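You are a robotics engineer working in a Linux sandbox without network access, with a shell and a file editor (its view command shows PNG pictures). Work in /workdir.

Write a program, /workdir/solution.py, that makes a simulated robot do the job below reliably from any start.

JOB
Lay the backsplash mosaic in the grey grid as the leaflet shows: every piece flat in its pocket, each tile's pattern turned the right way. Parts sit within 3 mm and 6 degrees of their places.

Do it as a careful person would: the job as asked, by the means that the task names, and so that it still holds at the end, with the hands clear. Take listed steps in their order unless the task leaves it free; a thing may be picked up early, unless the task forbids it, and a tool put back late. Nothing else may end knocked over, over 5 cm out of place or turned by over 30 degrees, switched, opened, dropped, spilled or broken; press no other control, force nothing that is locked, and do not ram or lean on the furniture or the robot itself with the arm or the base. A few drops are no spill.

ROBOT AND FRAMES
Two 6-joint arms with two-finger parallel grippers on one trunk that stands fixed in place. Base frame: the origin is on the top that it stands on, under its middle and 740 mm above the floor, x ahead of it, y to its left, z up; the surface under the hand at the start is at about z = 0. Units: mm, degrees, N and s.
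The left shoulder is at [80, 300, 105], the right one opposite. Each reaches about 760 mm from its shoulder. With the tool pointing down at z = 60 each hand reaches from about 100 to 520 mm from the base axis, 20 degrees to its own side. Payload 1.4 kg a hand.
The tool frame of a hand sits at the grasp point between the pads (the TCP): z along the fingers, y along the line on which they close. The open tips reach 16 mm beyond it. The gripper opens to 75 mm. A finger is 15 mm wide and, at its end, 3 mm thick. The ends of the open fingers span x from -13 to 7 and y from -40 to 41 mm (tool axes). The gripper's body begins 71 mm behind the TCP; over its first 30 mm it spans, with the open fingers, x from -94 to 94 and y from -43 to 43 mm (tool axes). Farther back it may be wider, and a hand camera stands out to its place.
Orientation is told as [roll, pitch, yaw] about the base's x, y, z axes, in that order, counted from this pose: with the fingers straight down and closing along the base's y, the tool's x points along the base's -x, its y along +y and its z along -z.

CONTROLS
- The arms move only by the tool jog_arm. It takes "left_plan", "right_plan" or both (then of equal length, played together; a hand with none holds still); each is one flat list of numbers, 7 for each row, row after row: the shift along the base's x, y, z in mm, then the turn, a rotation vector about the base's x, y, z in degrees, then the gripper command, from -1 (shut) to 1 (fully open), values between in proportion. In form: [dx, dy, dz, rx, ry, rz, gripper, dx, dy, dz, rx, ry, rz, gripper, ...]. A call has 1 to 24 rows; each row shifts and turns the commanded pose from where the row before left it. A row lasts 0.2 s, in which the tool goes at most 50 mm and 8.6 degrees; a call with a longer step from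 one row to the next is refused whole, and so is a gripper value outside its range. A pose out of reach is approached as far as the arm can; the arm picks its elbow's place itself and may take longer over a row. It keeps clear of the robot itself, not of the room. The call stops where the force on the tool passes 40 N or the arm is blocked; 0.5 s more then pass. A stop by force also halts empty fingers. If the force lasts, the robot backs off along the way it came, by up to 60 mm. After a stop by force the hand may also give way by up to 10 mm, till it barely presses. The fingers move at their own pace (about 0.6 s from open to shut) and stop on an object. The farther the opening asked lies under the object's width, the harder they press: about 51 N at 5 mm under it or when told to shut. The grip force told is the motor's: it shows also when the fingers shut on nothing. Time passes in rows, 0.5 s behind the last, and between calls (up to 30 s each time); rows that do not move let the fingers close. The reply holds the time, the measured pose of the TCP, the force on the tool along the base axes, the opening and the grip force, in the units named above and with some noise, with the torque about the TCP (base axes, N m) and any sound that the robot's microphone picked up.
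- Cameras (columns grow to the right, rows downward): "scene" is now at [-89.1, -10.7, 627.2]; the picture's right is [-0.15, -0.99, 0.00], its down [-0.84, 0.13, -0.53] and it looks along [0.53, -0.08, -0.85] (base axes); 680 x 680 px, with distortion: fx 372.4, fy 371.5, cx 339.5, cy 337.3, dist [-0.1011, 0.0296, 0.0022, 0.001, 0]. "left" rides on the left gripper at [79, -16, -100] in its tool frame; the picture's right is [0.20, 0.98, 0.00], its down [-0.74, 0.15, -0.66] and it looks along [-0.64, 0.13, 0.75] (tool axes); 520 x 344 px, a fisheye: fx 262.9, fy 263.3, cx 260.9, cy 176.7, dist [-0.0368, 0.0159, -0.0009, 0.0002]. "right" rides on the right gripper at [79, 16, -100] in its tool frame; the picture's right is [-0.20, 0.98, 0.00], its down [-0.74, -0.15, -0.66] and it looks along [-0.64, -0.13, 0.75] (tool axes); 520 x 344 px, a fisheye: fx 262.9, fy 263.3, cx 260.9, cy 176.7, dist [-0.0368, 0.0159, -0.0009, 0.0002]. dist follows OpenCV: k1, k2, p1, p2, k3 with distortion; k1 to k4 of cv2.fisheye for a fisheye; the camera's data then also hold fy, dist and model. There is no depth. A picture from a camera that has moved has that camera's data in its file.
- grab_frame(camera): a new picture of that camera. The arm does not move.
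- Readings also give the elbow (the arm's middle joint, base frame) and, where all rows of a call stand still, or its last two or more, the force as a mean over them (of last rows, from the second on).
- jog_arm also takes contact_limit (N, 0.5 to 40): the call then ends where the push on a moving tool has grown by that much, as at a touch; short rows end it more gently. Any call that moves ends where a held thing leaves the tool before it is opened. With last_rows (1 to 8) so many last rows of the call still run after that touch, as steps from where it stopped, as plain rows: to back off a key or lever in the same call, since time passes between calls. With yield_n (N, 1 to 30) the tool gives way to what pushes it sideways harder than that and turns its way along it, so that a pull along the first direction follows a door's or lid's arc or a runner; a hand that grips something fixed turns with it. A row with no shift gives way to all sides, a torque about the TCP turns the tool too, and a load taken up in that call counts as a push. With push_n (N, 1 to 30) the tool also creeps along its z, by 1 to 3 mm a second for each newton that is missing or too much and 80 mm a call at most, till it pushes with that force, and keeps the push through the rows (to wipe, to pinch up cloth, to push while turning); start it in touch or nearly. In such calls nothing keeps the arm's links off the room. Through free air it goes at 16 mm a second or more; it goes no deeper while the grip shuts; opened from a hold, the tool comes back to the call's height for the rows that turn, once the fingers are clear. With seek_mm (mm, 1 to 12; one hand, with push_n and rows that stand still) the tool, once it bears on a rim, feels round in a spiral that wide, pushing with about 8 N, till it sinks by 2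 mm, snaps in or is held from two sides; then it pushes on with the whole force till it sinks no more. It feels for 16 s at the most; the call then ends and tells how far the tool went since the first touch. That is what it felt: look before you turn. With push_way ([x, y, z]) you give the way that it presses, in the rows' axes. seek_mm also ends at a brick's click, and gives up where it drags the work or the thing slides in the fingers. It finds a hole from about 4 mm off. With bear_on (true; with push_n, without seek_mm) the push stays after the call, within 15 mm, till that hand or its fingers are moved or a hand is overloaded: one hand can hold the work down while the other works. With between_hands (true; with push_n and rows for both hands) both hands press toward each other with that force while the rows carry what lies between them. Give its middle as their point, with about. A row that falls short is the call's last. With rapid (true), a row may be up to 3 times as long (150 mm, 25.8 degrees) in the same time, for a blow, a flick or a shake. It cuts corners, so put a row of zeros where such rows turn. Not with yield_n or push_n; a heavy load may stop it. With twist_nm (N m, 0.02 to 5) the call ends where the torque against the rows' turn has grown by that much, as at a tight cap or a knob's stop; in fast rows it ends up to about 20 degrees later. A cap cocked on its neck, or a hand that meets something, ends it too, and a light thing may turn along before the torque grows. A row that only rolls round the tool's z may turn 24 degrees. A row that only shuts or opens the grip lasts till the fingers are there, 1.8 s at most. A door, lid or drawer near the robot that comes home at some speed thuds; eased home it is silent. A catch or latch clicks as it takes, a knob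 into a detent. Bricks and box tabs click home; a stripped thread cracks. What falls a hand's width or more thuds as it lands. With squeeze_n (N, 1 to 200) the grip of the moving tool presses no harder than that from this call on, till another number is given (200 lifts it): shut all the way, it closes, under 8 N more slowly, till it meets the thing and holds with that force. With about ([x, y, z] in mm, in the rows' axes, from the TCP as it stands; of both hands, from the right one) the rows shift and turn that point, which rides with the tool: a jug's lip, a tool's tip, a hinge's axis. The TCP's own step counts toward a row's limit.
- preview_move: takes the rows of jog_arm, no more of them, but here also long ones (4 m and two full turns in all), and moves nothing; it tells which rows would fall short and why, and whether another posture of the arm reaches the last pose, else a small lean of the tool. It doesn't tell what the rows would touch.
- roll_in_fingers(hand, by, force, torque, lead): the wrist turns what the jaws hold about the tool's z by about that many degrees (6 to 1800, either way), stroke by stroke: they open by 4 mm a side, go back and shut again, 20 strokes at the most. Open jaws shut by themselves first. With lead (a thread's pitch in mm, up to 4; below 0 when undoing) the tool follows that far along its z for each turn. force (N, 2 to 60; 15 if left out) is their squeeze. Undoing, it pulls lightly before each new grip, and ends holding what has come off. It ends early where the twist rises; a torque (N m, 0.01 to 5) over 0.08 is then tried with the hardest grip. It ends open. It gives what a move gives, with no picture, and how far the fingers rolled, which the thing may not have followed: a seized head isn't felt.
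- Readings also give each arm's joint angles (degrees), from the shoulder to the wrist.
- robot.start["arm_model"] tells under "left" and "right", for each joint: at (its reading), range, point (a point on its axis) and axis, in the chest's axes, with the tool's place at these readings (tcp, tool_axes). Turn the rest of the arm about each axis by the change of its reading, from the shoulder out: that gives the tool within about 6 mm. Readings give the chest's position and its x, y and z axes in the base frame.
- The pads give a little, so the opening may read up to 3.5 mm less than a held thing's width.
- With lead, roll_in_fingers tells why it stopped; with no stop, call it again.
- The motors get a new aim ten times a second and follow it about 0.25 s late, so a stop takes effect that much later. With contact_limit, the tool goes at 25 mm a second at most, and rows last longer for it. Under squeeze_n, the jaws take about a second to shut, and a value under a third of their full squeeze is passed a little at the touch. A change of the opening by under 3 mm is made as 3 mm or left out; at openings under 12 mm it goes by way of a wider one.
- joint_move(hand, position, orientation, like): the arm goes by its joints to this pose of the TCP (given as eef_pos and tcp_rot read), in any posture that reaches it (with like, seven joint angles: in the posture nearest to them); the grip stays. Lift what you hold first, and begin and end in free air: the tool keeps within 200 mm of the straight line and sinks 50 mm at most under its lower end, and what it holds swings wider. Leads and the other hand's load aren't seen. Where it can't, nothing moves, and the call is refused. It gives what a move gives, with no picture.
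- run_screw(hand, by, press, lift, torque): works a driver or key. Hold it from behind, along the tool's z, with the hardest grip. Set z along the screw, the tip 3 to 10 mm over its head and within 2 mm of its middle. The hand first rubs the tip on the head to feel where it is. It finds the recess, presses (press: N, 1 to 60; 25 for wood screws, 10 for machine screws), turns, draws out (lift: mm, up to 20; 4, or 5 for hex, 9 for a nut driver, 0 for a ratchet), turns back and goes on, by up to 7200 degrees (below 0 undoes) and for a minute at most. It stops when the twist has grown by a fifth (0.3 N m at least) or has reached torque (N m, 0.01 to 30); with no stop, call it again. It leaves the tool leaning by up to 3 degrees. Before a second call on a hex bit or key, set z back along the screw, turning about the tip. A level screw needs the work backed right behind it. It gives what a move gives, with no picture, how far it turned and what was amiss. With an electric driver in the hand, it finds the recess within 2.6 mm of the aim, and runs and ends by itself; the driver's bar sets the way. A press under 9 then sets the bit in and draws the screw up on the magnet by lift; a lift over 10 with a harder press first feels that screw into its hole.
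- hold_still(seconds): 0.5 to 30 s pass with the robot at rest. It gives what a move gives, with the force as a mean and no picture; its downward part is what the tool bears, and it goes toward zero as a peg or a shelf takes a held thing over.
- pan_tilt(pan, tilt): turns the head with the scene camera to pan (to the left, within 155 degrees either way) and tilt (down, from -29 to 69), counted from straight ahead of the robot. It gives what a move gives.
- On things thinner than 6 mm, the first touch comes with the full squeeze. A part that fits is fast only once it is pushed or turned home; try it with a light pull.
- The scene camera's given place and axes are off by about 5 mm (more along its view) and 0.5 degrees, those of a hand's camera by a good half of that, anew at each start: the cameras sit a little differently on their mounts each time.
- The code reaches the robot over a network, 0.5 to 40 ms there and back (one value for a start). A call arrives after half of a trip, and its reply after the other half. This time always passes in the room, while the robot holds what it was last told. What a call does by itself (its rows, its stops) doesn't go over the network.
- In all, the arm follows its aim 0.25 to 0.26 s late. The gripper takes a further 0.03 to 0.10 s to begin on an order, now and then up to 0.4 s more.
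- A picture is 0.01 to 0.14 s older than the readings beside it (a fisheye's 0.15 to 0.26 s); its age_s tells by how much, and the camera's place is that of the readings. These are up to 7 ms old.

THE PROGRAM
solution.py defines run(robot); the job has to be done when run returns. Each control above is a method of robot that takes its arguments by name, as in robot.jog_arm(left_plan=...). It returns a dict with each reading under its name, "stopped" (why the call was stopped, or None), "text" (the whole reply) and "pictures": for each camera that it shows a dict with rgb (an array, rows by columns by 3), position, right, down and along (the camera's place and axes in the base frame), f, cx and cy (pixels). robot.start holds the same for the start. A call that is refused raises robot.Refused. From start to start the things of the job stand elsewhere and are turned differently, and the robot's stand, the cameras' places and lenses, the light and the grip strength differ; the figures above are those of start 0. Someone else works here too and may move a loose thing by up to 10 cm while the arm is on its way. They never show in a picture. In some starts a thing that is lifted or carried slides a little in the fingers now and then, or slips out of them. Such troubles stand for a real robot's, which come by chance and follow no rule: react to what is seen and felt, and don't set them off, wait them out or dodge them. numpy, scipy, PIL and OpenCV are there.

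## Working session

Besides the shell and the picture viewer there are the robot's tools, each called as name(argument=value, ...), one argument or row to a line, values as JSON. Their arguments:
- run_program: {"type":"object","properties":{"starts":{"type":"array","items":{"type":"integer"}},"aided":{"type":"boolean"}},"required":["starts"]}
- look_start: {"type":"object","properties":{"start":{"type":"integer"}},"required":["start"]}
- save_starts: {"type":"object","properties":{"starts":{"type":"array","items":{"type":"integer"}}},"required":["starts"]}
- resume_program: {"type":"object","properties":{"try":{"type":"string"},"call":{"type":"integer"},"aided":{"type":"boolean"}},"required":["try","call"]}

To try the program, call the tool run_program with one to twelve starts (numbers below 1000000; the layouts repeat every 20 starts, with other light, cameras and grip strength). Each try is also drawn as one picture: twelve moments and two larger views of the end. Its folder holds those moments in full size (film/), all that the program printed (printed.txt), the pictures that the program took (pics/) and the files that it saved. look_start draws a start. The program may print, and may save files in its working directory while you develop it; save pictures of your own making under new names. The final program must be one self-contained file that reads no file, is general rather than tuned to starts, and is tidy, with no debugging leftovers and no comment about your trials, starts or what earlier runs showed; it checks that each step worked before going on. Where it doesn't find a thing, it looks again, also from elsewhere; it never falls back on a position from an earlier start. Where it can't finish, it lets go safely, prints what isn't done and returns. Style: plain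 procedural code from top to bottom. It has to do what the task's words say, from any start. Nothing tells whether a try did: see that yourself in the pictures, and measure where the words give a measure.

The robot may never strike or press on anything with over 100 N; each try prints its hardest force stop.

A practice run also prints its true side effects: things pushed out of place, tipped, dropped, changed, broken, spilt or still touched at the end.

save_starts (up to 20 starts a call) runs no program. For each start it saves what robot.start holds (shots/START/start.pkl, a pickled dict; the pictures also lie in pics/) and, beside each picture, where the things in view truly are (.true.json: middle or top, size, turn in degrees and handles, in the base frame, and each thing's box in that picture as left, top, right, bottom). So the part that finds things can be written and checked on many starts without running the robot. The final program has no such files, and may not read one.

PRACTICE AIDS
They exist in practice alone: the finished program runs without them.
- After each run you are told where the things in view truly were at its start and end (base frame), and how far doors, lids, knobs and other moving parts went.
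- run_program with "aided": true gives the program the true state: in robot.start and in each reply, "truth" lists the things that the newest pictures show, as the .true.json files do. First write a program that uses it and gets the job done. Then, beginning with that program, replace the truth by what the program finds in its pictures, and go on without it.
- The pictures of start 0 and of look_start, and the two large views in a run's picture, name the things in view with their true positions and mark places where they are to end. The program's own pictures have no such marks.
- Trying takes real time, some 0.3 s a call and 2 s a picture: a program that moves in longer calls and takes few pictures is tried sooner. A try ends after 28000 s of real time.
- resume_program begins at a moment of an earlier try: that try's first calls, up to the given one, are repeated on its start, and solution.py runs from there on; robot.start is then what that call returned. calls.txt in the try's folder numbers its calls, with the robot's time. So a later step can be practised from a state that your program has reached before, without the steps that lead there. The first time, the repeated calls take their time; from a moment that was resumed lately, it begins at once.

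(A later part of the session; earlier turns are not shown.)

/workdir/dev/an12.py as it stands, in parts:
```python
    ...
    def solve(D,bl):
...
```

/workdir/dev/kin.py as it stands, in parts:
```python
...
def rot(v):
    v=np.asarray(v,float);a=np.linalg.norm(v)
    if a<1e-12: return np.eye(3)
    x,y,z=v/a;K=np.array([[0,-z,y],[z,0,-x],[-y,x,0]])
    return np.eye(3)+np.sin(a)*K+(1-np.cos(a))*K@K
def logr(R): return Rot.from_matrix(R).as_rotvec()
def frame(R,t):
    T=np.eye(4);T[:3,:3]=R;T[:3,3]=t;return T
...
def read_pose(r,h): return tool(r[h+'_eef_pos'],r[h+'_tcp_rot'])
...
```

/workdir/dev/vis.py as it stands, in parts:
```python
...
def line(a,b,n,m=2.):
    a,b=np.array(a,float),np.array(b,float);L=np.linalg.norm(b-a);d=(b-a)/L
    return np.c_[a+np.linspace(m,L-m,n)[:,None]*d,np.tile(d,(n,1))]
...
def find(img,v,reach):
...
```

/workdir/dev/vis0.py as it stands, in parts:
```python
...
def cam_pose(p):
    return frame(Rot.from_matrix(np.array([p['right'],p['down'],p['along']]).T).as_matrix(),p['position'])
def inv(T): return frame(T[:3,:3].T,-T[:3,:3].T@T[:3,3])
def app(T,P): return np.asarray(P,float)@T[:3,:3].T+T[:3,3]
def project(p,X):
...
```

```bash
cd /workdir && cat > dev/fing.py <<'EOF'
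import sys;sys.path.insert(0,'dev')
from vis import *
from scipy.optimize import least_squares
data=[];Ls={'left':[],'right':[]}
for s in range(20):
    d=pickle.load(open(f'shots/{s}/start.pkl','rb'))
    for h in Ls:
        Ls[h].append(inv(read_pose(d,h))@cam_pose(d['pictures'][h]))
        if s not in(0,9,13):data.append(((s,h),d['pictures'][h],75.))
for h in Ls:
    print(h,np.mean([l[:3,3] for l in Ls[h]],0),np.std([l[:3,3] for l in Ls[h]],0),np.std([np.degrees(logr(l[:3,:3])) for l in Ls[h]],0))
    Ls[h]=frame(Rot.from_matrix(np.array([l[:3,:3] for l in Ls[h]])).mean().as_matrix(),np.mean([l[:3,3] for l in Ls[h]],0))
for s in(0,9,13):
    M,truth,log=pickle.load(open(f'runs/005_start{s}/log.pkl','rb'))
    for h in Ls:
        P=[p for t,c,r,p in log if c==h and t=='tray']
        data.append(((s,h),dict(P[0],rgb=np.median([p['rgb'] for p in P],0).astype(np.uint8)),75.))
        data+=[((s,h),p,r[h+'_finger_gap']) for t,c,r,p in log if c==h and t=='grip' and r[h+'_finger_gap']>45]
# xn,t0, xk,tk,zk, xu,tu, xf, xg
F=np.array([7.5,2.3,7.5,7.5,-13,6.5,24,-5,-44.])
def fedges(F,gap):
    xn,t0,xk,tk,zk,xu,tu,xf,xg=F;E=[]
    for s in(-1,1):
        V=lambda x,t,z:(x,s*(gap/2+t),z)
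        for a,b,n,m,o in((V(xn,t0,16),V(xk,tk,zk),14,2,(0,s,0)),(V(xk,tk,zk),V(xu,tu,-45),14,2,(0,s,0)),(V(xf,0,16),V(xg,0,-40),18,3,(0,-s,0)),(V(xn,0,16),V(xn,t0,16),3,0.95,(0,0,1)),(V(xn,0,16),V(xf,0,16),5,2.5,(0,-s,0))):
            E.append(np.c_[line(a,b,n,m),np.tile(o,(n,1))])
    return np.vstack(E)
def samples(p,C,E):
    Ci=inv(C);uv=project(p,app(Ci,E[:,:3]));tg=project(p,app(Ci,E[:,:3]+0.2*E[:,3:6]))-uv
    n=np.c_[-tg[:,1],tg[:,0]];n/=np.linalg.norm(n,axis=1)[:,None]
    n*=np.sign(((project(p,app(Ci,E[:,:3]+0.2*E[:,6:]))-uv)*n).sum(1))[:,None]
    return dict(uv=uv,nrm=n,a=np.zeros((len(n),3))+40,b=np.zeros((len(n),3))+210)
keys=sorted({d[0] for d in data});X={k:np.zeros(6) for k in keys}
cam=lambda k,x:Ls[k[1]]@np.eye(4) if x is None else frame(rot(np.radians(x[3:]))@Ls[k[1]][:3,:3],Ls[k[1]][:3,3]+x[:3])
sig=np.array([3,3,3,.3,.3,.3])
for reach in(20,14,8,5,3,2,2,2,2):
    H=np.eye(len(F))*0.01;b=np.zeros(len(F));blocks={};allr=[]
    for k in keys:
        A=[];Jp=[];O=[];W=[]
        for kk,p,gap in data:
            if kk!=k:continue
            E=fedges(F,gap);v=samples(p,cam(k,X[k]),E);off,st=find(p['rgb'].astype(np.float32),v,reach)
            f=lambda F_,x:((project(p,app(inv(cam(k,x)),fedges(F_,gap)[:,:3]))-v['uv'])*v['nrm']).sum(1)/0.05
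            A.append(np.stack([f(F,X[k]+0.05*e) for e in np.eye(6)],1));Jp.append(np.stack([f(F+0.05*e,X[k]) for e in np.eye(len(F))],1))
            O.append(off);W.append(1/(0.4**2+(6/(st+1e-3))**2));allr.append(np.where(st>10,off,np.nan))
        A,Jp,O,W=np.vstack(A),np.vstack(Jp),np.concatenate(O),np.concatenate(W);d=np.zeros(6)
        for c in np.geomspace(reach,max(0.5,reach/4),5):
            w=W/(1+((O-A@d)/c)**2)**2;Hc=A.T@(A*w[:,None])+np.diag(1/sig**2);bc=A.T@(w*O)-X[k]/sig**2;d=np.linalg.solve(Hc,bc)
        Hcp=A.T@(Jp*w[:,None]);K=np.linalg.solve(Hc,Hcp);blocks[k]=(d,K,np.sqrt(np.diag(np.linalg.inv(Hc))))
        H+=Jp.T@(Jp*w[:,None])-Hcp.T@K;b+=Jp.T@(w*O)-Hcp.T@d
    dF=np.linalg.solve(H,b) if reach<10 else 0*F;F=F+dF
    for k in keys:X[k]=X[k]+blocks[k][0]-blocks[k][1]@dF
print(F);a=np.array(allr);print(np.nanmedian(a,0).round(1));print((1.48*np.nanmedian(np.abs(a-np.nanmedian(a,0)),0)).round(1))
for h in Ls:print(h,np.mean([X[k] for k in keys if k[1]==h],0),np.std([X[k] for k in keys if k[1]==h],0));print(Ls[h].round(4).tolist())
for k in keys:
    if k[0] in(0,9,13):print(k,X[k],blocks[k][2])
EOF
time python3 dev/fing.py 2>&1 | grep -v Warn
```

```text
left [ 78.44 -16.22 -99.7 ] [0.97 1.01 0.18] [0.07 0.07 0.06]
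right [ 78.7   16.24 -99.08] [0.27 0.32 0.27] [0.06 0.07 0.05]
[  6.02   2.92   6.54   7.42 -11.71   6.64  21.13  -6.89 -47.91]
[-0.   0.   0.   0.   0.  -0.  -0.  -0.  -0.  -0.  -0.  -0.  -0.  -0.   0.  -0.  -0.  -0.  -0.   0.  -0.   0.  -0.  -0.  -0.  -0.  -0.  -0.  -0.4 -0.2 -0.   0.1  0.2
  0.1 -0.  -0.2 -0.3 -0.6 -0.7 -0.7 -0.4 -0.7 -0.3 -0.4 -0.1 -0.2 -0.1  0.   0.1  0.   0.1  0.1  0.1 -0.  -0.   0.   0.   0.  -0.   0.   0.   0.   0.   0.   0.  -0.
 -0.   0.   0.   0.   0.   0.   0.   0.   0.   0.   0.   0.  -0.   0.   0.  -0.  -0.3 -0.2 -0.   0.1  0.2  0.1  0.1  0.  -0.  -0.  -0.1 -0.2 -0.1 -0.2 -0.3 -0.  -0.2
  0.1 -0.2 -0.   0.   0.   0.   0.1  0.1 -0. ]
[0.2 0.2 0.1 0.1 0.1 0.1 0.1 0.1 0.1 0.1 0.1 0.1 0.1 0.1 0.1 0.1 0.1 0.1 0.1 0.1 0.1 0.1 0.1 0.1 0.1 0.1 0.1 0.1 0.4 0.2 0.1 0.1 0.2 0.2 0.3 0.5 0.5 0.6 0.7 0.9 0.9 1.2
 0.7 0.9 0.4 0.4 0.2 0.1 0.1 0.2 0.2 0.1 0.2 0.2 0.2 0.2 0.1 0.1 0.1 0.1 0.1 0.1 0.1 0.1 0.1 0.1 0.1 0.1 0.1 0.1 0.1 0.1 0.1 0.1 0.1 0.1 0.1 0.1 0.1 0.1 0.2 0.1 0.4 0.3
 0.1 0.2 0.2 0.3 0.4 0.5 0.6 0.5 0.8 0.8 0.7 0.8 0.8 0.4 0.4 0.3 0.1 0.1 0.1 0.1 0.1 0.1 0.1 0.1]
left [ 0.81  0.04 -0.73 -0.1  -0.01 -0.02] [2.6  1.92 3.78 0.17 0.17 0.15]
[[0.2027, -0.7385, -0.6431, 78.4387], [0.9792, 0.1526, 0.1334, -16.2222], [-0.0004, -0.6568, 0.7541, -99.6977], [0.0, 0.0, 0.0, 1.0]]
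right [-0.81  0.06 -0.47 -0.07 -0.02 -0.05] [1.88 1.69 1.99 0.18 0.18 0.14]
[[-0.2029, -0.7385, -0.643, 78.6984], [0.9792, -0.1533, -0.133, 16.2357], [-0.0004, -0.6566, 0.7542, -99.0826], [0.0, 0.0, 0.0, 1.0]]
(0, 'left') [-5.49  3.25  4.86 -0.17 -0.2   0.1 ] [0.09 0.19 0.1  0.05 0.05 0.07]
(0, 'right') [-1.54 -1.26  0.61 -0.17 -0.08 -0.13] [0.1  0.2  0.11 0.05 0.05 0.08]
(9, 'left') [ 1.01 -3.92 -4.68  0.01 -0.06  0.24] [0.12 0.21 0.12 0.05 0.06 0.08]
(9, 'right') [-1.3   2.3  -1.5  -0.2   0.09  0.01] [0.11 0.21 0.12 0.05 0.06 0.08]
(13, 'left') [ 3.8   0.14 -5.45 -0.14  0.31  0.16] [0.12 0.22 0.13 0.05 0.06 0.08]
(13, 'right') [-2.79  0.51  0.01  0.19  0.02 -0.1 ] [0.11 0.2  0.12 0.05 0.06 0.08]
real	0m5.003s
user	0m4.837s
sys	0m0.216s
```

```bash
cd /workdir; ls; ls dev runs; wc -l dev/*.py; cat dev/kin.py dev/vis0.py
```

```text
dev
pics
runs
shots
solution.py
start0
dev:
an1.py
an10.py
an11.py
an12.py
an2.py
an3.py
an4.py
an5.py
an6.py
an7.py
an8.py
an9.py
ba.pkl
ba.py
fing.py
kin.py
kin0.py
poses0.pkl
sheet.py
vis.py
vis0.py

runs:
002_start1
003_start0
004_start1
005_start0
005_start13
005_start9
   22 dev/an1.py
   25 dev/an10.py
   33 dev/an11.py
   46 dev/an12.py
    7 dev/an2.py
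   18 dev/an3.py
   27 dev/an4.py
   11 dev/an5.py
   17 dev/an6.py
   22 dev/an7.py
   24 dev/an8.py
   13 dev/an9.py
   48 dev/ba.py
   56 dev/fing.py
   35 dev/kin.py
   34 dev/kin0.py
   14 dev/sheet.py
  143 dev/vis.py
   25 dev/vis0.py
  620 total
import numpy as np
from scipy.spatial.transform import Rotation as Rot
JOINTS=[0,1,3,4,5,6]
DOWN=np.diag([-1.,1,-1])
def rot(v):
    v=np.asarray(v,float);a=np.linalg.norm(v)
    if a<1e-12: return np.eye(3)
    x,y,z=v/a;K=np.array([[0,-z,y],[z,0,-x],[-y,x,0]])
    return np.eye(3)+np.sin(a)*K+(1-np.cos(a))*K@K
def logr(R): return Rot.from_matrix(R).as_rotvec()
def frame(R,t):
    T=np.eye(4);T[:3,:3]=R;T[:3,3]=t;return T
def tool(p,e=(0,0,0)): return frame(Rot.from_euler('xyz',e,degrees=True).as_matrix()@DOWN,p)
def eul(T): return Rot.from_matrix(T[:3,:3]@DOWN).as_euler('xyz',degrees=True)
def fk(m,q,jac=False):
    R=np.eye(3);t=np.array([0,0,105.]);A=[];P=[]
    for k,j in enumerate(JOINTS):
        a=np.array(m['axis'][j]);a=a/np.linalg.norm(a);p=np.array(m['point'][j])
        A.append(R@a);P.append(R@p+t)
        r=rot(a*np.radians(q[k]-m['at'][j]))
        t=t+R@(p-r@p);R=R@r
    T=frame(R@Rot.from_matrix(np.array(m['tool_axes']).T).as_matrix(),R@np.array(m['tcp'])+t)
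    if not jac: return T
    A=np.array(A);P=np.array(P)
    return T,np.vstack([np.radians(np.cross(A,T[:3,3]-P)).T,A.T])
def diff(A,B): return np.r_[A[:3,3]-B[:3,3],np.degrees(logr(A[:3,:3]@B[:3,:3].T))]
def ik(m,T,q):
    q=np.array(q,float)
    for i in range(30):
        F,Jm=fk(m,q,True);e=diff(T,F)
        d=np.linalg.solve(Jm.T@Jm+1e-4*np.eye(6),Jm.T@e);q+=d*min(1,25/max(np.abs(d).max(),1e-9))
        if np.abs(d).max()<1e-4:break
    return q
def read_pose(r,h): return tool(r[h+'_eef_pos'],r[h+'_tcp_rot'])
def read_q(r,h): return np.array(r[h+'_joint angles'])[JOINTS]
import numpy as np, cv2, pickle
from kin import *
def cam_pose(p):
    return frame(Rot.from_matrix(np.array([p['right'],p['down'],p['along']]).T).as_matrix(),p['position'])
def inv(T): return frame(T[:3,:3].T,-T[:3,:3].T@T[:3,3])
def app(T,P): return np.asarray(P,float)@T[:3,:3].T+T[:3,3]
def project(p,X):
    x,y,z=X[...,0],X[...,1],X[...,2];k=p['dist']
    if p['model']=='fisheye':
        r=np.hypot(x,y)+1e-9;t=np.arctan2(r,z);t2=t*t
        s=t*(1+t2*(k[0]+t2*(k[1]+t2*(k[2]+t2*k[3]))))/r
        u,v=x*s,y*s
    else:
        z=np.maximum(z,1e-3);x=x/z;y=y/z;r2=x*x+y*y;s=1+r2*(k[0]+r2*(k[1]+r2*k[4]))
        u=x*s+2*k[2]*x*y+k[3]*(r2+2*x*x);v=y*s+k[2]*(r2+2*y*y)+2*k[3]*x*y
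    return np.stack([p['f']*u+p['cx'],p['fy']*v+p['cy']],-1)
def ray(p,uv):
    uv=np.atleast_2d(np.array(uv,float));K=np.array([[p['f'],0,p['cx']],[0,p['fy'],p['cy']],[0,0,1]])
    if p['model']=='fisheye': n=cv2.fisheye.undistortPoints(uv[None],K,np.array(p['dist']))[0]
    else: n=cv2.undistortPoints(uv[None],K,np.array(p['dist']))[:,0]
    d=np.c_[n,np.ones(len(n))];return d/np.linalg.norm(d,axis=1)[:,None]
def rectify(p,C,z,x0,x1,y0,y1,res):
    X,Y=np.meshgrid(np.arange(x1,x0,-res),np.arange(y1,y0,-res),indexing='ij')
    uv=project(p,app(inv(C),np.stack([X,Y,np.full_like(X,z)],-1))).astype(np.float32)
    return cv2.remap(p['rgb'],uv[...,0],uv[...,1],cv2.INTER_CUBIC)
```

```bash
cd /workdir; cat dev/vis.py
```

```text
import numpy as np, cv2, pickle
from vis0 import *
np.set_printoptions(precision=2,suppress=True,linewidth=170)
G=dict(ax=99.,ay=125.,w=7.,hr=7.,hb=3.,tb=2.,rib=1.2,b1=16.2,b2=36.2,r1=6.5,r2=21.2,tile=24.,th=5.,y1=5.,bot=3.,sw=8.,st=7.5,sb=6.,
       g1=20.,g2=4.,g3=-4.,g4=-20.,g5=20.)
COL=dict(blue=(45,80,160),red=(175,55,50),green=(50,135,90),yellow=(215,165,45),white=(225,225,215),
         tray=(115,130,145),wood=(180,158,115),corner=(45,45,48),long=(220,218,205),short=(220,218,205))
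COL={k:np.array(v,float) for k,v in COL.items()}
TILES=('blue','red','green','yellow')
def half(kind):
    return np.array({'long':(102,G['sw'],G['st']),'short':(76,G['sw'],G['st']),'corner':(8,8,9.5)}.get(kind,(G['tile'],G['tile'],G['th'])),float)
def bot(kind): return G['bot'] if kind in TILES else G['sb'] if kind!='corner' else 9.5
def white(kind,x,y):
    if kind=='blue': r=np.hypot(x-24,y-24);return (r>G['b1'])&(r<G['b2'])
    if kind=='red': r=np.hypot(x,y-24);return (r>G['r1'])&(r<G['r2'])
    if kind=='yellow': return x+y>G['y1']
    if kind=='green':
        x,y=y,x;f=np.abs(y)/G['g5'];return (f<1)&(x<G['g1']+f*(G['g3']-G['g1']))&(x>G['g2']+f*(G['g4']-G['g2']))
    return np.zeros(np.shape(x),bool)
def boxes(kind):
    if kind!='tray': return [(np.r_[-half(kind)[:2],-bot(kind)],half(kind),kind)]
    ax,ay,w,hr,tb=[G[k] for k in('ax','ay','w','hr','tb')]
    B=[((-ax-w,-ay-w,-tb),(ax+w,ay+w,0),'tray')]
    for s in(-1,1):
        B+=[((s*ax,-ay-w,0),(s*(ax+w),ay+w,hr),'tray'),((-ax,s*ay,0),(ax,s*(ay+w),hr),'tray')]
    return [(np.minimum(a,b),np.maximum(a,b),c) for a,b,c in B]
def line(a,b,n,m=2.):
    a,b=np.array(a,float),np.array(b,float);L=np.linalg.norm(b-a);d=(b-a)/L
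    return np.c_[a+np.linspace(m,L-m,n)[:,None]*d,np.tile(d,(n,1))]
def ring(x,y,z,n):
    c=[(x,y,z),(-x,y,z),(-x,-y,z),(x,-y,z)]
    return [line(c[i],c[(i+1)%4],n[i%2]) for i in range(4)]
def arc(c,r,a0,a1,z,n):
    a=np.radians(np.linspace(a0,a1,n));return np.c_[c[0]+r*np.cos(a),c[1]+r*np.sin(a),np.full(n,z),-np.sin(a),np.cos(a),np.zeros(n)]
def edges(kind):
    if kind=='tray':
        ax,ay,w,hr,tb=[G[k] for k in('ax','ay','w','hr','tb')]
        E=ring(ax+w,ay+w,hr,(50,64))+ring(ax+w,ay+w,-tb,(50,64))+ring(ax,ay,hr,(50,64))+ring(ax,ay,0,(50,64))
    else:
        x,y,z=half(kind);n=({'long':70,'short':52,'corner':8}.get(kind,20),20 if kind in TILES else 8)
        E=ring(x,y,z,n)+ring(x,y,-bot(kind),n)+[line((a*x,b*y,-bot(kind)),(a*x,b*y,z),4 if kind in TILES else 8) for a in(-1,1) for b in(-1,1)]
        if kind=='blue':E+=[arc((24,24),G['b1'],188,262,z,10),arc((24,24),G['b2'],184,266,z,22)]
        if kind=='red':E+=[arc((0,24),G['r1'],195,345,z,10),arc((0,24),G['r2'],186,354,z,28)]
        if kind=='yellow':E+=[line((G['y1']-24,24,z),(24,G['y1']-24,z),28,4)]
        if kind=='green':
            for s in(-1,1):E+=[line((0,G['g1'],z),(s*G['g5'],G['g3'],z),14),line((0,G['g2'],z),(s*G['g5'],G['g4'],z),14,3),line((s*G['g5'],G['g3'],z),(s*G['g5'],G['g4'],z),5,3)]
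    return np.vstack(E),np.concatenate([np.full(len(e),i) for i,e in enumerate(E)])
def trace(o,D,bodies):
    n=len(D);far=np.full(n,1e9);who=np.full(n,-1);col=np.tile(COL['wood'],(n,1))
    for i,b in enumerate(bodies):
        T=inv(b['pose']);ob=app(T,o);Db=D@T[:3,:3].T
        rad=175 if b['kind']=='tray' else np.linalg.norm(half(b['kind']))
        idx=np.flatnonzero(ob@ob-(Db@ob)**2<rad*rad)
        if not len(idx):continue
        d=Db[idx];d[np.abs(d)<1e-9]=1e-9
        for lo,hi,c in boxes(b['kind']):
            t1,t2=(lo-ob)/d,(hi-ob)/d;tn=np.minimum(t1,t2);t=tn.max(1)
            hit=(t<np.maximum(t1,t2).min(1))&(t>0)&(t<far[idx])
            k=idx[hit];ax=tn[hit].argmax(1);P=ob+d[hit]*t[hit,None]
            far[k]=t[hit];who[k]=i
            cc=COL[c]*np.array([0.62,0.6,1])[ax][:,None]
            cc[(ax==2)&(P[:,2]>0)&white(c,P[:,0],P[:,1])]=COL['white']
            col[k]=cc
    return who,col,far
FING=[[(7.5,0,16),(7.5,2.5,16),(-6,0,16),(-6,2.5,16),(7.5,7.5,-13),(7.5,0,-13),(-26,0,-13),(-26,6,-13)],
      [(7.5,7.5,-13),(7.5,0,-13),(-26,0,-13),(-26,6,-13),(7,26,-48),(7,0,-48),(-48,0,-48),(7,26,-75),(7,0,-75),(-48,0,-75)]]
def finger_mask(p,L,gap,grow=4):
    m=np.zeros(p['rgb'].shape[:2],np.uint8)
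    for s in(-1,1):
        for part in FING:
            V=np.array(part,float);V[:,1]=s*(V[:,1]+gap/2)
            V=np.vstack([V,((V[:,None]+V[None])/2).reshape(-1,3)])
            cv2.fillConvexPoly(m,cv2.convexHull(project(p,app(inv(L),V)).round().astype(np.int32)),1)
    yy,xx=np.mgrid[:m.shape[0],:m.shape[1]]
    m[(np.hypot(xx-p['cx'],yy-p['cy'])>262)|(yy>285)]=1
    return cv2.dilate(m,cv2.getStructuringElement(cv2.MORPH_ELLIPSE,(2*grow+1,)*2))
def profiles(img,uv,nrm,s):
    tg=np.c_[-nrm[:,1],nrm[:,0]];acc=0
    for t in(-1.2,0,1.2):
        q=(uv[:,None]+s[None,:,None]*nrm[:,None]+t*tg[:,None]).astype(np.float32)
        acc=acc+cv2.remap(img,q[...,0],q[...,1],cv2.INTER_CUBIC,borderMode=cv2.BORDER_REPLICATE)
    return acc/3
def visible(p,C,bodies,subj,mask,iso=2.5):
    """edge samples: body index, sample index, world point, image point, image normal, expected colour step"""
    B=[];I=[];E=[];Z=[]
    for i in subj:
        e,_=edges(bodies[i]['kind']);T=bodies[i]['pose']
        E.append(np.c_[app(T,e[:,:3]),e[:,3:]@T[:3,:3].T]);B.append(np.full(len(e),i));I.append(np.arange(len(e)));Z.append(e[:,2]-(1 if bodies[i]['kind']=='tray' else 0))
    B,I,E=np.concatenate(B),np.concatenate(I),np.vstack(E);Ci=inv(C)
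    Xc=app(Ci,E[:,:3]);uv=project(p,Xc);h,w=mask.shape
    k=(Xc[:,2]>5)&(uv[:,0]>3)&(uv[:,0]<w-4)&(uv[:,1]>3)&(uv[:,1]<h-4)
    k[k]=mask[uv[k,1].round().astype(int),uv[k,0].round().astype(int)]==0
    B,I,E,uv,Z=B[k],I[k],E[k],uv[k],np.concatenate(Z)[k]
    o=C[:3,3];D=E[:,:3]-o;dist=np.linalg.norm(D,axis=1);D/=dist[:,None]
    S=np.cross(D,E[:,3:]);sn=np.linalg.norm(S,axis=1);S/=sn[:,None]+1e-9
    offs=np.array([-iso,-0.15,0.15,iso])/p['f']
    R=D[None]+offs[:,None,None]*S[None];R/=np.linalg.norm(R,axis=2,keepdims=True)
    who,col,far=trace(o,R.reshape(-1,3),bodies);who=who.reshape(4,-1);col=col.reshape(4,-1,3);far=far.reshape(4,-1)
    own=(((who[1]==B)&(np.abs(far[1]-dist)<2.5))|((who[2]==B)&(np.abs(far[2]-dist)<2.5)))
    step=col[2]-col[1]
    k=own&(np.abs(col[0]-col[1]).sum(1)<12)&(np.abs(col[3]-col[2]).sum(1)<12)&(np.linalg.norm(step,axis=1)>40)&(sn>0.25)
    tg=project(p,app(Ci,E[:,:3]+0.2*E[:,3:]))-uv;nrm=np.c_[-tg[:,1],tg[:,0]];nrm/=np.linalg.norm(nrm,axis=1)[:,None]+1e-12
    nrm*=np.sign(((project(p,app(Ci,E[:,:3]+0.2*S))-uv)*nrm).sum(1))[:,None]
    trust=np.where(Z<-0.01,0.1,1)
    return dict(trust=trust[k],B=B[k],I=I[k],X=E[k,:3],uv=uv[k],nrm=nrm[k],a=col[1][k],b=col[2][k])
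def find(img,v,reach):
    s=np.arange(-reach-2,reach+2.1,0.5);P=np.maximum(profiles(img,v['uv'],v['nrm'],s),0);s=s[2:-2]
    slope=lambda P:(P[:,4:]+P[:,3:-1]-P[:,1:-3]-P[:,:-4])/2
    unit=lambda x:x/(np.linalg.norm(x,axis=1)[:,None]+1e-9)
    w=unit(v['b'])-unit(v['a']);plain=(np.linalg.norm(w,axis=1)<0.16)|(np.maximum(v['a'][:,2],v['b'][:,2])>200)
    w[plain]=(v['b']-v['a'])[plain]*[0.6,0.8,1];w=unit(w)
    sc=(slope(P)*w[:,None]).sum(2)
    peak=(sc[:,2:-2]>=sc[:,1:-3])&(sc[:,2:-2]>sc[:,3:-1])
    j=np.argmax(np.where(peak,sc[:,2:-2],0)*np.exp(-0.5*(s[2:-2]/(reach+0.5))**2),axis=1)+2;r=np.arange(len(j))
    st=np.where(peak[r,j-2]&(sc[r,j]>3),sc[r,j],0)
    g=slope((P/255)**2.2);lin=(g*unit(g[r,j])[:,None]).sum(2)
    j=j-1+np.argmax(np.stack([lin[r,j+k] for k in(-1,0,1)],1),1)
    a,b,c=lin[r,j-1],lin[r,j],lin[r,j+1]
    return s[j]+np.clip(0.25*(a-c)/np.minimum(a-2*b+c,-1e-9),-0.75,0.75),st
def fit(p,C,bodies,subj,mask,pivot,sig,reaches,finder=find):
    img=p['rgb'].astype(np.float32);x=np.zeros(6);W0=np.diag(1/np.array(sig,float)**2);Ci=inv(C)
    def D(x): R=rot(np.radians(x[3:]));return frame(R,pivot+x[:3]-R@pivot)
    for reach in reaches:
        Dx=D(x);bs=[dict(b,pose=Dx@b['pose']) if i in subj else b for i,b in enumerate(bodies)]
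        v=visible(p,C,bs,subj,mask)
        if len(v['X'])<8:return None
        off,st=finder(img,v,reach)
        g=np.stack([((project(p,app(Ci,v['X']+0.1*e))-v['uv'])*v['nrm']).sum(1)/0.1 for e in np.eye(3)],1)
        A=np.c_[g,np.radians(np.cross(v['X']-pivot-x[:3],g))]
        w0=1/(0.5**2+(6/(st+1e-3))**2)*v['trust'];d=np.zeros(6)
        for c in np.geomspace(reach,max(0.5,reach/4),5):
            r=off-A@d;w=w0/(1+(r/c)**2)**2;Hs=A.T@(A*w[:,None])
            d=np.linalg.solve(Hs+W0,A.T@(w*off)-W0@x)
        x=x+d
    v.update(off=off,st=st,res=off-A@d,w=w,H=Hs,x=x,D=D(x),good=np.mean((np.abs(off-A@d)<1)&(st>0)))
    return v
def overlay(p,v,sc=2):
    im=cv2.resize(p['rgb'],None,fx=sc,fy=sc,interpolation=cv2.INTER_CUBIC)
    if v is None:return im
    for uv,n,o,r,st in zip(v['uv'],v['nrm'],v['off'],v['res'],v['st']):
        q=(uv+n*(o-r)+0.5)*sc-0.5
        cv2.circle(im,tuple(np.round(q*16).astype(int).tolist()),14,(0,255,0) if abs(r)<0.5 and st>0 else (255,255,0) if abs(r)<1 and st>0 else (255,0,0),-1,cv2.LINE_AA,4)
    return im
```

```bash
cd /workdir; cat dev/an12.py dev/fing.py dev/an7.py; cat solution.py
```

```text
import sys;sys.path.insert(0,'dev')
from vis import *
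G2,cams,B=pickle.load(open('dev/ba.pkl','rb'))
def chain(m,q,x):
    # x: 7x6 link errors, then 6 sag
    T=frame(np.eye(3),[0,0,105.]);F=[];A=[];P=[]
    lev=fk(m,q,True)[1][2]/5
    for k in range(7):
        p=np.array(m['point'][JOINTS[k]] if k<6 else m['tcp'],float)
        F.append((T[:3,:3].copy(),app(T,p)))
        R=rot(np.radians(x[6*k+3:6*k+6]));T=T@frame(R,p-R@p+x[6*k:6*k+3])
        if k<6:
            a=np.array(m['axis'][JOINTS[k]]);a/=np.linalg.norm(a);A.append(T[:3,:3]@a);P.append(app(T,p))
            r=rot(a*np.radians(q[k]-m['at'][JOINTS[k]]+x[42+k]*lev[k]));T=T@frame(r,p-r@p)
    E=T@frame(Rot.from_matrix(np.array(m['tool_axes']).T).as_matrix(),m['tcp']);t=E[:3,3]
    Jx=np.zeros((6,48))
    for k,(R,p) in enumerate(F):
        Jx[:3,6*k:6*k+3]=R;Jx[:3,6*k+3:6*k+6]=np.radians(np.cross(R.T,t-p)).T;Jx[3:,6*k+3:6*k+6]=R
    Jq=np.vstack([np.radians(np.cross(A,t-np.array(P))).T,np.array(A).T])
    Jx[:,42:]=Jq*lev
    return E,Jx,Jq
sig=np.r_[np.tile([2,2,2,1.5,1.5,1.5],7),np.ones(6)];sig[36:39]=4
for s in(0,9,13):
  M,truth,log=pickle.load(open(f'runs/005_start{s}/log.pkl','rb'))
  for h in('left','right'):
    Ls=[inv(read_pose(r,h))@cam_pose(p) for t,c,r,p in log if c==h and t=='grip'];L=Ls[-1]
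    D=[]
    for k,(t,c,r,p) in enumerate(log):
        if c==h and (s,k) in cams:
            q=ik(M[h],cam_pose(p)@inv(L),read_q(r,h));qp=read_q(log[k-1][2],h)
            D.append((q,np.sign(q-qp),cams[s,k]@inv(L)))
    def solve(D,bl):
        x=np.zeros(48)
        for it in range(4):
            H=np.diag(1/sig**2);b=-H@x
            for q,sg,T in D:
                E,Jx,_=chain(M[h],q-bl*sg,x);W=np.diag(1/np.array([.7,.7,.7,.15,.15,.15])**2);e=diff(T,E)
                if it>1:W=W/(1+e@W@e/20)
                H=H+Jx.T@W@Jx;b=b+Jx.T@W@e
            x+=np.linalg.solve(H,b)
        return x
    for bl in(0,0.1):
        x=solve(D,bl);e=np.array([diff(T,chain(M[h],q-bl*sg,x)[0]) for q,sg,T in D])
        x5=solve(D[:5],bl);e5=np.array([diff(T,chain(M[h],q-bl*sg,x5)[0]) for q,sg,T in D[5:]])
        print(s,h,bl,1.48*np.median(np.abs(e),0),'from5',1.48*np.median(np.abs(e5),0),x[42:].round(1))
    print(x[:42].reshape(7,6).round(1).tolist())
import sys;sys.path.insert(0,'dev')
from vis import *
from scipy.optimize import least_squares
data=[];Ls={'left':[],'right':[]}
for s in range(20):
    d=pickle.load(open(f'shots/{s}/start.pkl','rb'))
    for h in Ls:
        Ls[h].append(inv(read_pose(d,h))@cam_pose(d['pictures'][h]))
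        if s not in(0,9,13):data.append(((s,h),d['pictures'][h],75.))
for h in Ls:
    print(h,np.mean([l[:3,3] for l in Ls[h]],0),np.std([l[:3,3] for l in Ls[h]],0),np.std([np.degrees(logr(l[:3,:3])) for l in Ls[h]],0))
    Ls[h]=frame(Rot.from_matrix(np.array([l[:3,:3] for l in Ls[h]])).mean().as_matrix(),np.mean([l[:3,3] for l in Ls[h]],0))
for s in(0,9,13):
    M,truth,log=pickle.load(open(f'runs/005_start{s}/log.pkl','rb'))
    for h in Ls:
        P=[p for t,c,r,p in log if c==h and t=='tray']
        data.append(((s,h),dict(P[0],rgb=np.median([p['rgb'] for p in P],0).astype(np.uint8)),75.))
        data+=[((s,h),p,r[h+'_finger_gap']) for t,c,r,p in log if c==h and t=='grip' and r[h+'_finger_gap']>45]
# xn,t0, xk,tk,zk, xu,tu, xf, xg
F=np.array([7.5,2.3,7.5,7.5,-13,6.5,24,-5,-44.])
def fedges(F,gap):
    xn,t0,xk,tk,zk,xu,tu,xf,xg=F;E=[]
    for s in(-1,1):
        V=lambda x,t,z:(x,s*(gap/2+t),z)
        for a,b,n,m,o in((V(xn,t0,16),V(xk,tk,zk),14,2,(0,s,0)),(V(xk,tk,zk),V(xu,tu,-45),14,2,(0,s,0)),(V(xf,0,16),V(xg,0,-40),18,3,(0,-s,0)),(V(xn,0,16),V(xn,t0,16),3,0.95,(0,0,1)),(V(xn,0,16),V(xf,0,16),5,2.5,(0,-s,0))):
            E.append(np.c_[line(a,b,n,m),np.tile(o,(n,1))])
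    return np.vstack(E)
def samples(p,C,E):
    Ci=inv(C);uv=project(p,app(Ci,E[:,:3]));tg=project(p,app(Ci,E[:,:3]+0.2*E[:,3:6]))-uv
    n=np.c_[-tg[:,1],tg[:,0]];n/=np.linalg.norm(n,axis=1)[:,None]
    n*=np.sign(((project(p,app(Ci,E[:,:3]+0.2*E[:,6:]))-uv)*n).sum(1))[:,None]
    return dict(uv=uv,nrm=n,a=np.zeros((len(n),3))+40,b=np.zeros((len(n),3))+210)
keys=sorted({d[0] for d in data});X={k:np.zeros(6) for k in keys}
cam=lambda k,x:Ls[k[1]]@np.eye(4) if x is None else frame(rot(np.radians(x[3:]))@Ls[k[1]][:3,:3],Ls[k[1]][:3,3]+x[:3])
sig=np.array([3,3,3,.3,.3,.3])
for reach in(20,14,8,5,3,2,2,2,2):
    H=np.eye(len(F))*0.01;b=np.zeros(len(F));blocks={};allr=[]
    for k in keys:
        A=[];Jp=[];O=[];W=[]
        for kk,p,gap in data:
            if kk!=k:continue
            E=fedges(F,gap);v=samples(p,cam(k,X[k]),E);off,st=find(p['rgb'].astype(np.float32),v,reach)
            f=lambda F_,x:((project(p,app(inv(cam(k,x)),fedges(F_,gap)[:,:3]))-v['uv'])*v['nrm']).sum(1)/0.05
            A.append(np.stack([f(F,X[k]+0.05*e) for e in np.eye(6)],1));Jp.append(np.stack([f(F+0.05*e,X[k]) for e in np.eye(len(F))],1))
            O.append(off);W.append(1/(0.4**2+(6/(st+1e-3))**2));allr.append(np.where(st>10,off,np.nan))
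        A,Jp,O,W=np.vstack(A),np.vstack(Jp),np.concatenate(O),np.concatenate(W);d=np.zeros(6)
        for c in np.geomspace(reach,max(0.5,reach/4),5):
            w=W/(1+((O-A@d)/c)**2)**2;Hc=A.T@(A*w[:,None])+np.diag(1/sig**2);bc=A.T@(w*O)-X[k]/sig**2;d=np.linalg.solve(Hc,bc)
        Hcp=A.T@(Jp*w[:,None]);K=np.linalg.solve(Hc,Hcp);blocks[k]=(d,K,np.sqrt(np.diag(np.linalg.inv(Hc))))
        H+=Jp.T@(Jp*w[:,None])-Hcp.T@K;b+=Jp.T@(w*O)-Hcp.T@d
    dF=np.linalg.solve(H,b) if reach<10 else 0*F;F=F+dF
    for k in keys:X[k]=X[k]+blocks[k][0]-blocks[k][1]@dF
print(F);a=np.array(allr);print(np.nanmedian(a,0).round(1));print((1.48*np.nanmedian(np.abs(a-np.nanmedian(a,0)),0)).round(1))
for h in Ls:print(h,np.mean([X[k] for k in keys if k[1]==h],0),np.std([X[k] for k in keys if k[1]==h],0));print(Ls[h].round(4).tolist())
for k in keys:
    if k[0] in(0,9,13):print(k,X[k],blocks[k][2])
import sys;sys.path.insert(0,'dev')
from vis import *
import vis,time
def blue_find(img,v,reach):
    m=v['a'][:,0]>v['a'][:,2];m2=v['b'][:,0]>v['b'][:,2]
    o,s=find(img,dict(v,a=np.where(m[:,None],[1.,0,-1],[-1,0,1]),b=np.where(m2[:,None],[1.,0,-1],[-1.01,0,1])),reach)
    return o,s*(m!=m2)
out=[];res={}
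for s in (0,9,13):
    M,truth,log=pickle.load(open(f'runs/005_start{s}/log.pkl','rb'))
    for k,(t,c,r,p) in enumerate(log):
        if t!='tray':continue
        C=cam_pose(p);L=inv(read_pose(r,c))@C
        mask=finger_mask(p,L,75,12)
        B=[dict(kind='tray',pose=frame(np.eye(3),[265,-65,15]))]
        v=fit(p,C,B,[0],mask,C[:3,3],[10,10,10,4,4,4],[40,30,20,10,5,3,2],blue_find)
        res[s,k]=(inv(v['D'])@C,v['good'])
        if k in (0,3,45):
            im=overlay(p,v,1);im[mask>0]//=2;out.append(im[::-1,::-1])
        if s==0 and k%4==0:print(k,c,v['x'],v['good'].round(2))
pickle.dump(res,open('dev/poses0.pkl','wb'))
cv2.imwrite('pics/a.png',np.vstack([np.hstack(out[i:i+3]) for i in(0,3,6)])[...,::-1])
import numpy as np
from scipy.spatial.transform import Rotation as Rot
JOINTS=[0,1,3,4,5,6]
DOWN=np.diag([-1.,1,-1])
def rot(v):
    v=np.asarray(v,float);a=np.linalg.norm(v)
    if a<1e-12: return np.eye(3)
    x,y,z=v/a;K=np.array([[0,-z,y],[z,0,-x],[-y,x,0]])
    return np.eye(3)+np.sin(a)*K+(1-np.cos(a))*K@K
def logr(R): return Rot.from_matrix(R).as_rotvec()
def frame(R,t):
    T=np.eye(4);T[:3,:3]=R;T[:3,3]=t;return T
def tool(p,e=(0,0,0)): return frame(Rot.from_euler('xyz',e,degrees=True).as_matrix()@DOWN,p)
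def eul(T): return Rot.from_matrix(T[:3,:3]@DOWN).as_euler('xyz',degrees=True)
def fk(m,q,jac=False):
    R=np.eye(3);t=np.array([0,0,105.]);A=[];P=[]
    for k,j in enumerate(JOINTS):
        a=np.array(m['axis'][j]);a=a/np.linalg.norm(a);p=np.array(m['point'][j])
        A.append(R@a);P.append(R@p+t)
        r=rot(a*np.radians(q[k]-m['at'][j]))
        t=t+R@(p-r@p);R=R@r
    T=frame(R@Rot.from_matrix(np.array(m['tool_axes']).T).as_matrix(),R@np.array(m['tcp'])+t)
    if not jac: return T
    A=np.array(A);P=np.array(P)
    return T,np.vstack([np.radians(np.cross(A,T[:3,3]-P)).T,A.T])
def diff(A,B): return np.r_[A[:3,3]-B[:3,3],np.degrees(logr(A[:3,:3]@B[:3,:3].T))]
def ik(m,T,q):
    q=np.array(q,float)
    for i in range(30):
        F,Jm=fk(m,q,True);e=diff(T,F)
        d=np.linalg.solve(Jm.T@Jm+1e-4*np.eye(6),Jm.T@e);q+=d*min(1,25/max(np.abs(d).max(),1e-9))
        if np.abs(d).max()<1e-4:break
    return q
def read_pose(r,h): return tool(r[h+'_eef_pos'],r[h+'_tcp_rot'])
def read_q(r,h): return np.array(r[h+'_joint angles'])[JOINTS]
import pickle
H=('left','right')
def lean_tool(p,yaw,lean,roll=0):
    return frame(Rot.from_euler('ZYX',[yaw,lean,roll],degrees=True).as_matrix()@DOWN,p)
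def run(robot):
    M=robot.start['arm_model'];log=[]
    rng=np.random.default_rng(1)
    cmd={h:read_pose(robot.start,h) for h in H}
    qc={h:read_q(robot.start,h) for h in H}
    def ok(h,T):
        q=ik(M[h],T,qc[h]);r=np.array(M[h]['range'])[JOINTS]
        return np.abs(diff(T,fk(M[h],q))).max()<0.1 and (q>r[:,0]+5).all() and (q<r[:,1]-4).all() and q[2]>30
    def go(h,T,g=1):
        q=ik(M[h],T,qc[h]);n=int(max(1,np.ceil(np.abs(q-qc[h]).max()/4.5)))
        rows=[]
        for k in range(1,n+1):
            P=fk(M[h],qc[h]+(q-qc[h])*k/n);rows.append(list(np.r_[diff(P,cmd[h]),g]));cmd[h]=P
        rows+=[[0,0,0,0,0,0,g]]*3;qc[h]=q
        for k in range(0,len(rows),24):
            r=robot.jog_arm(**{h+'_plan':[float(x) for row in rows[k:k+24] for x in row]})
            if r['stopped']: print(r['stopped'])
        return r
    def pic(c,r,tag):
        p=robot.grab_frame(camera=c);log.append((tag,c,{k:v for k,v in r.items() if k!='truth'},p['pictures'][c]))
    ty=[t['centre'][1] for t in robot.start['truth'] if 'long' in t['name']] if isinstance(robot.start['truth'],list) else [t['centre'][1] for t in robot.start['truth']['things'] if 'long' in t['name']]
    cy=np.mean(ty)
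    for h,s in (('right',-1),('left',1)):
        k=0
        while k<30:
            p=[265+rng.uniform(-90,90),cy+rng.uniform(-110,110),rng.uniform(72,110)]
            T=lean_tool(p,rng.choice([0,0,-s*90,-s*45,s*45])+rng.uniform(-8,8),rng.uniform(-20,5),rng.uniform(-6,6))
            if not ok(h,T):continue
            r=go(h,T);pic(h,r,'tray');k+=1
        r=go(h,lean_tool([330,cy+s*60,90],0,-10))
        for g in (0.6,0.3,-0.2,-0.6,-1,1):
            r=go(h,cmd[h],g);pic(h,r,'grip')
        for x in (180,265,350):
          for dy in (190,270):
            r=go(h,lean_tool([x,cy+s*dy,80],0,-5));pic(h,r,'tile')
        r=go(h,lean_tool([250,s*420,130],s*30,-10))
    pic('scene',r,'scene')
    go('right',lean_tool([300,-100,110],0,0))
    r=go('left',lean_tool([300,80,80],-90,-30));pic('left',r,'side')
    go('left',lean_tool([300,150,100],-90,-30))
    go('right',lean_tool([300,-100,110],90,0),0.3)
    r=go('left',lean_tool([300,80,80],-90,-30));pic('left',r,'side')
    pickle.dump((M,robot.start['truth'],log),open('log.pkl','wb'))
```

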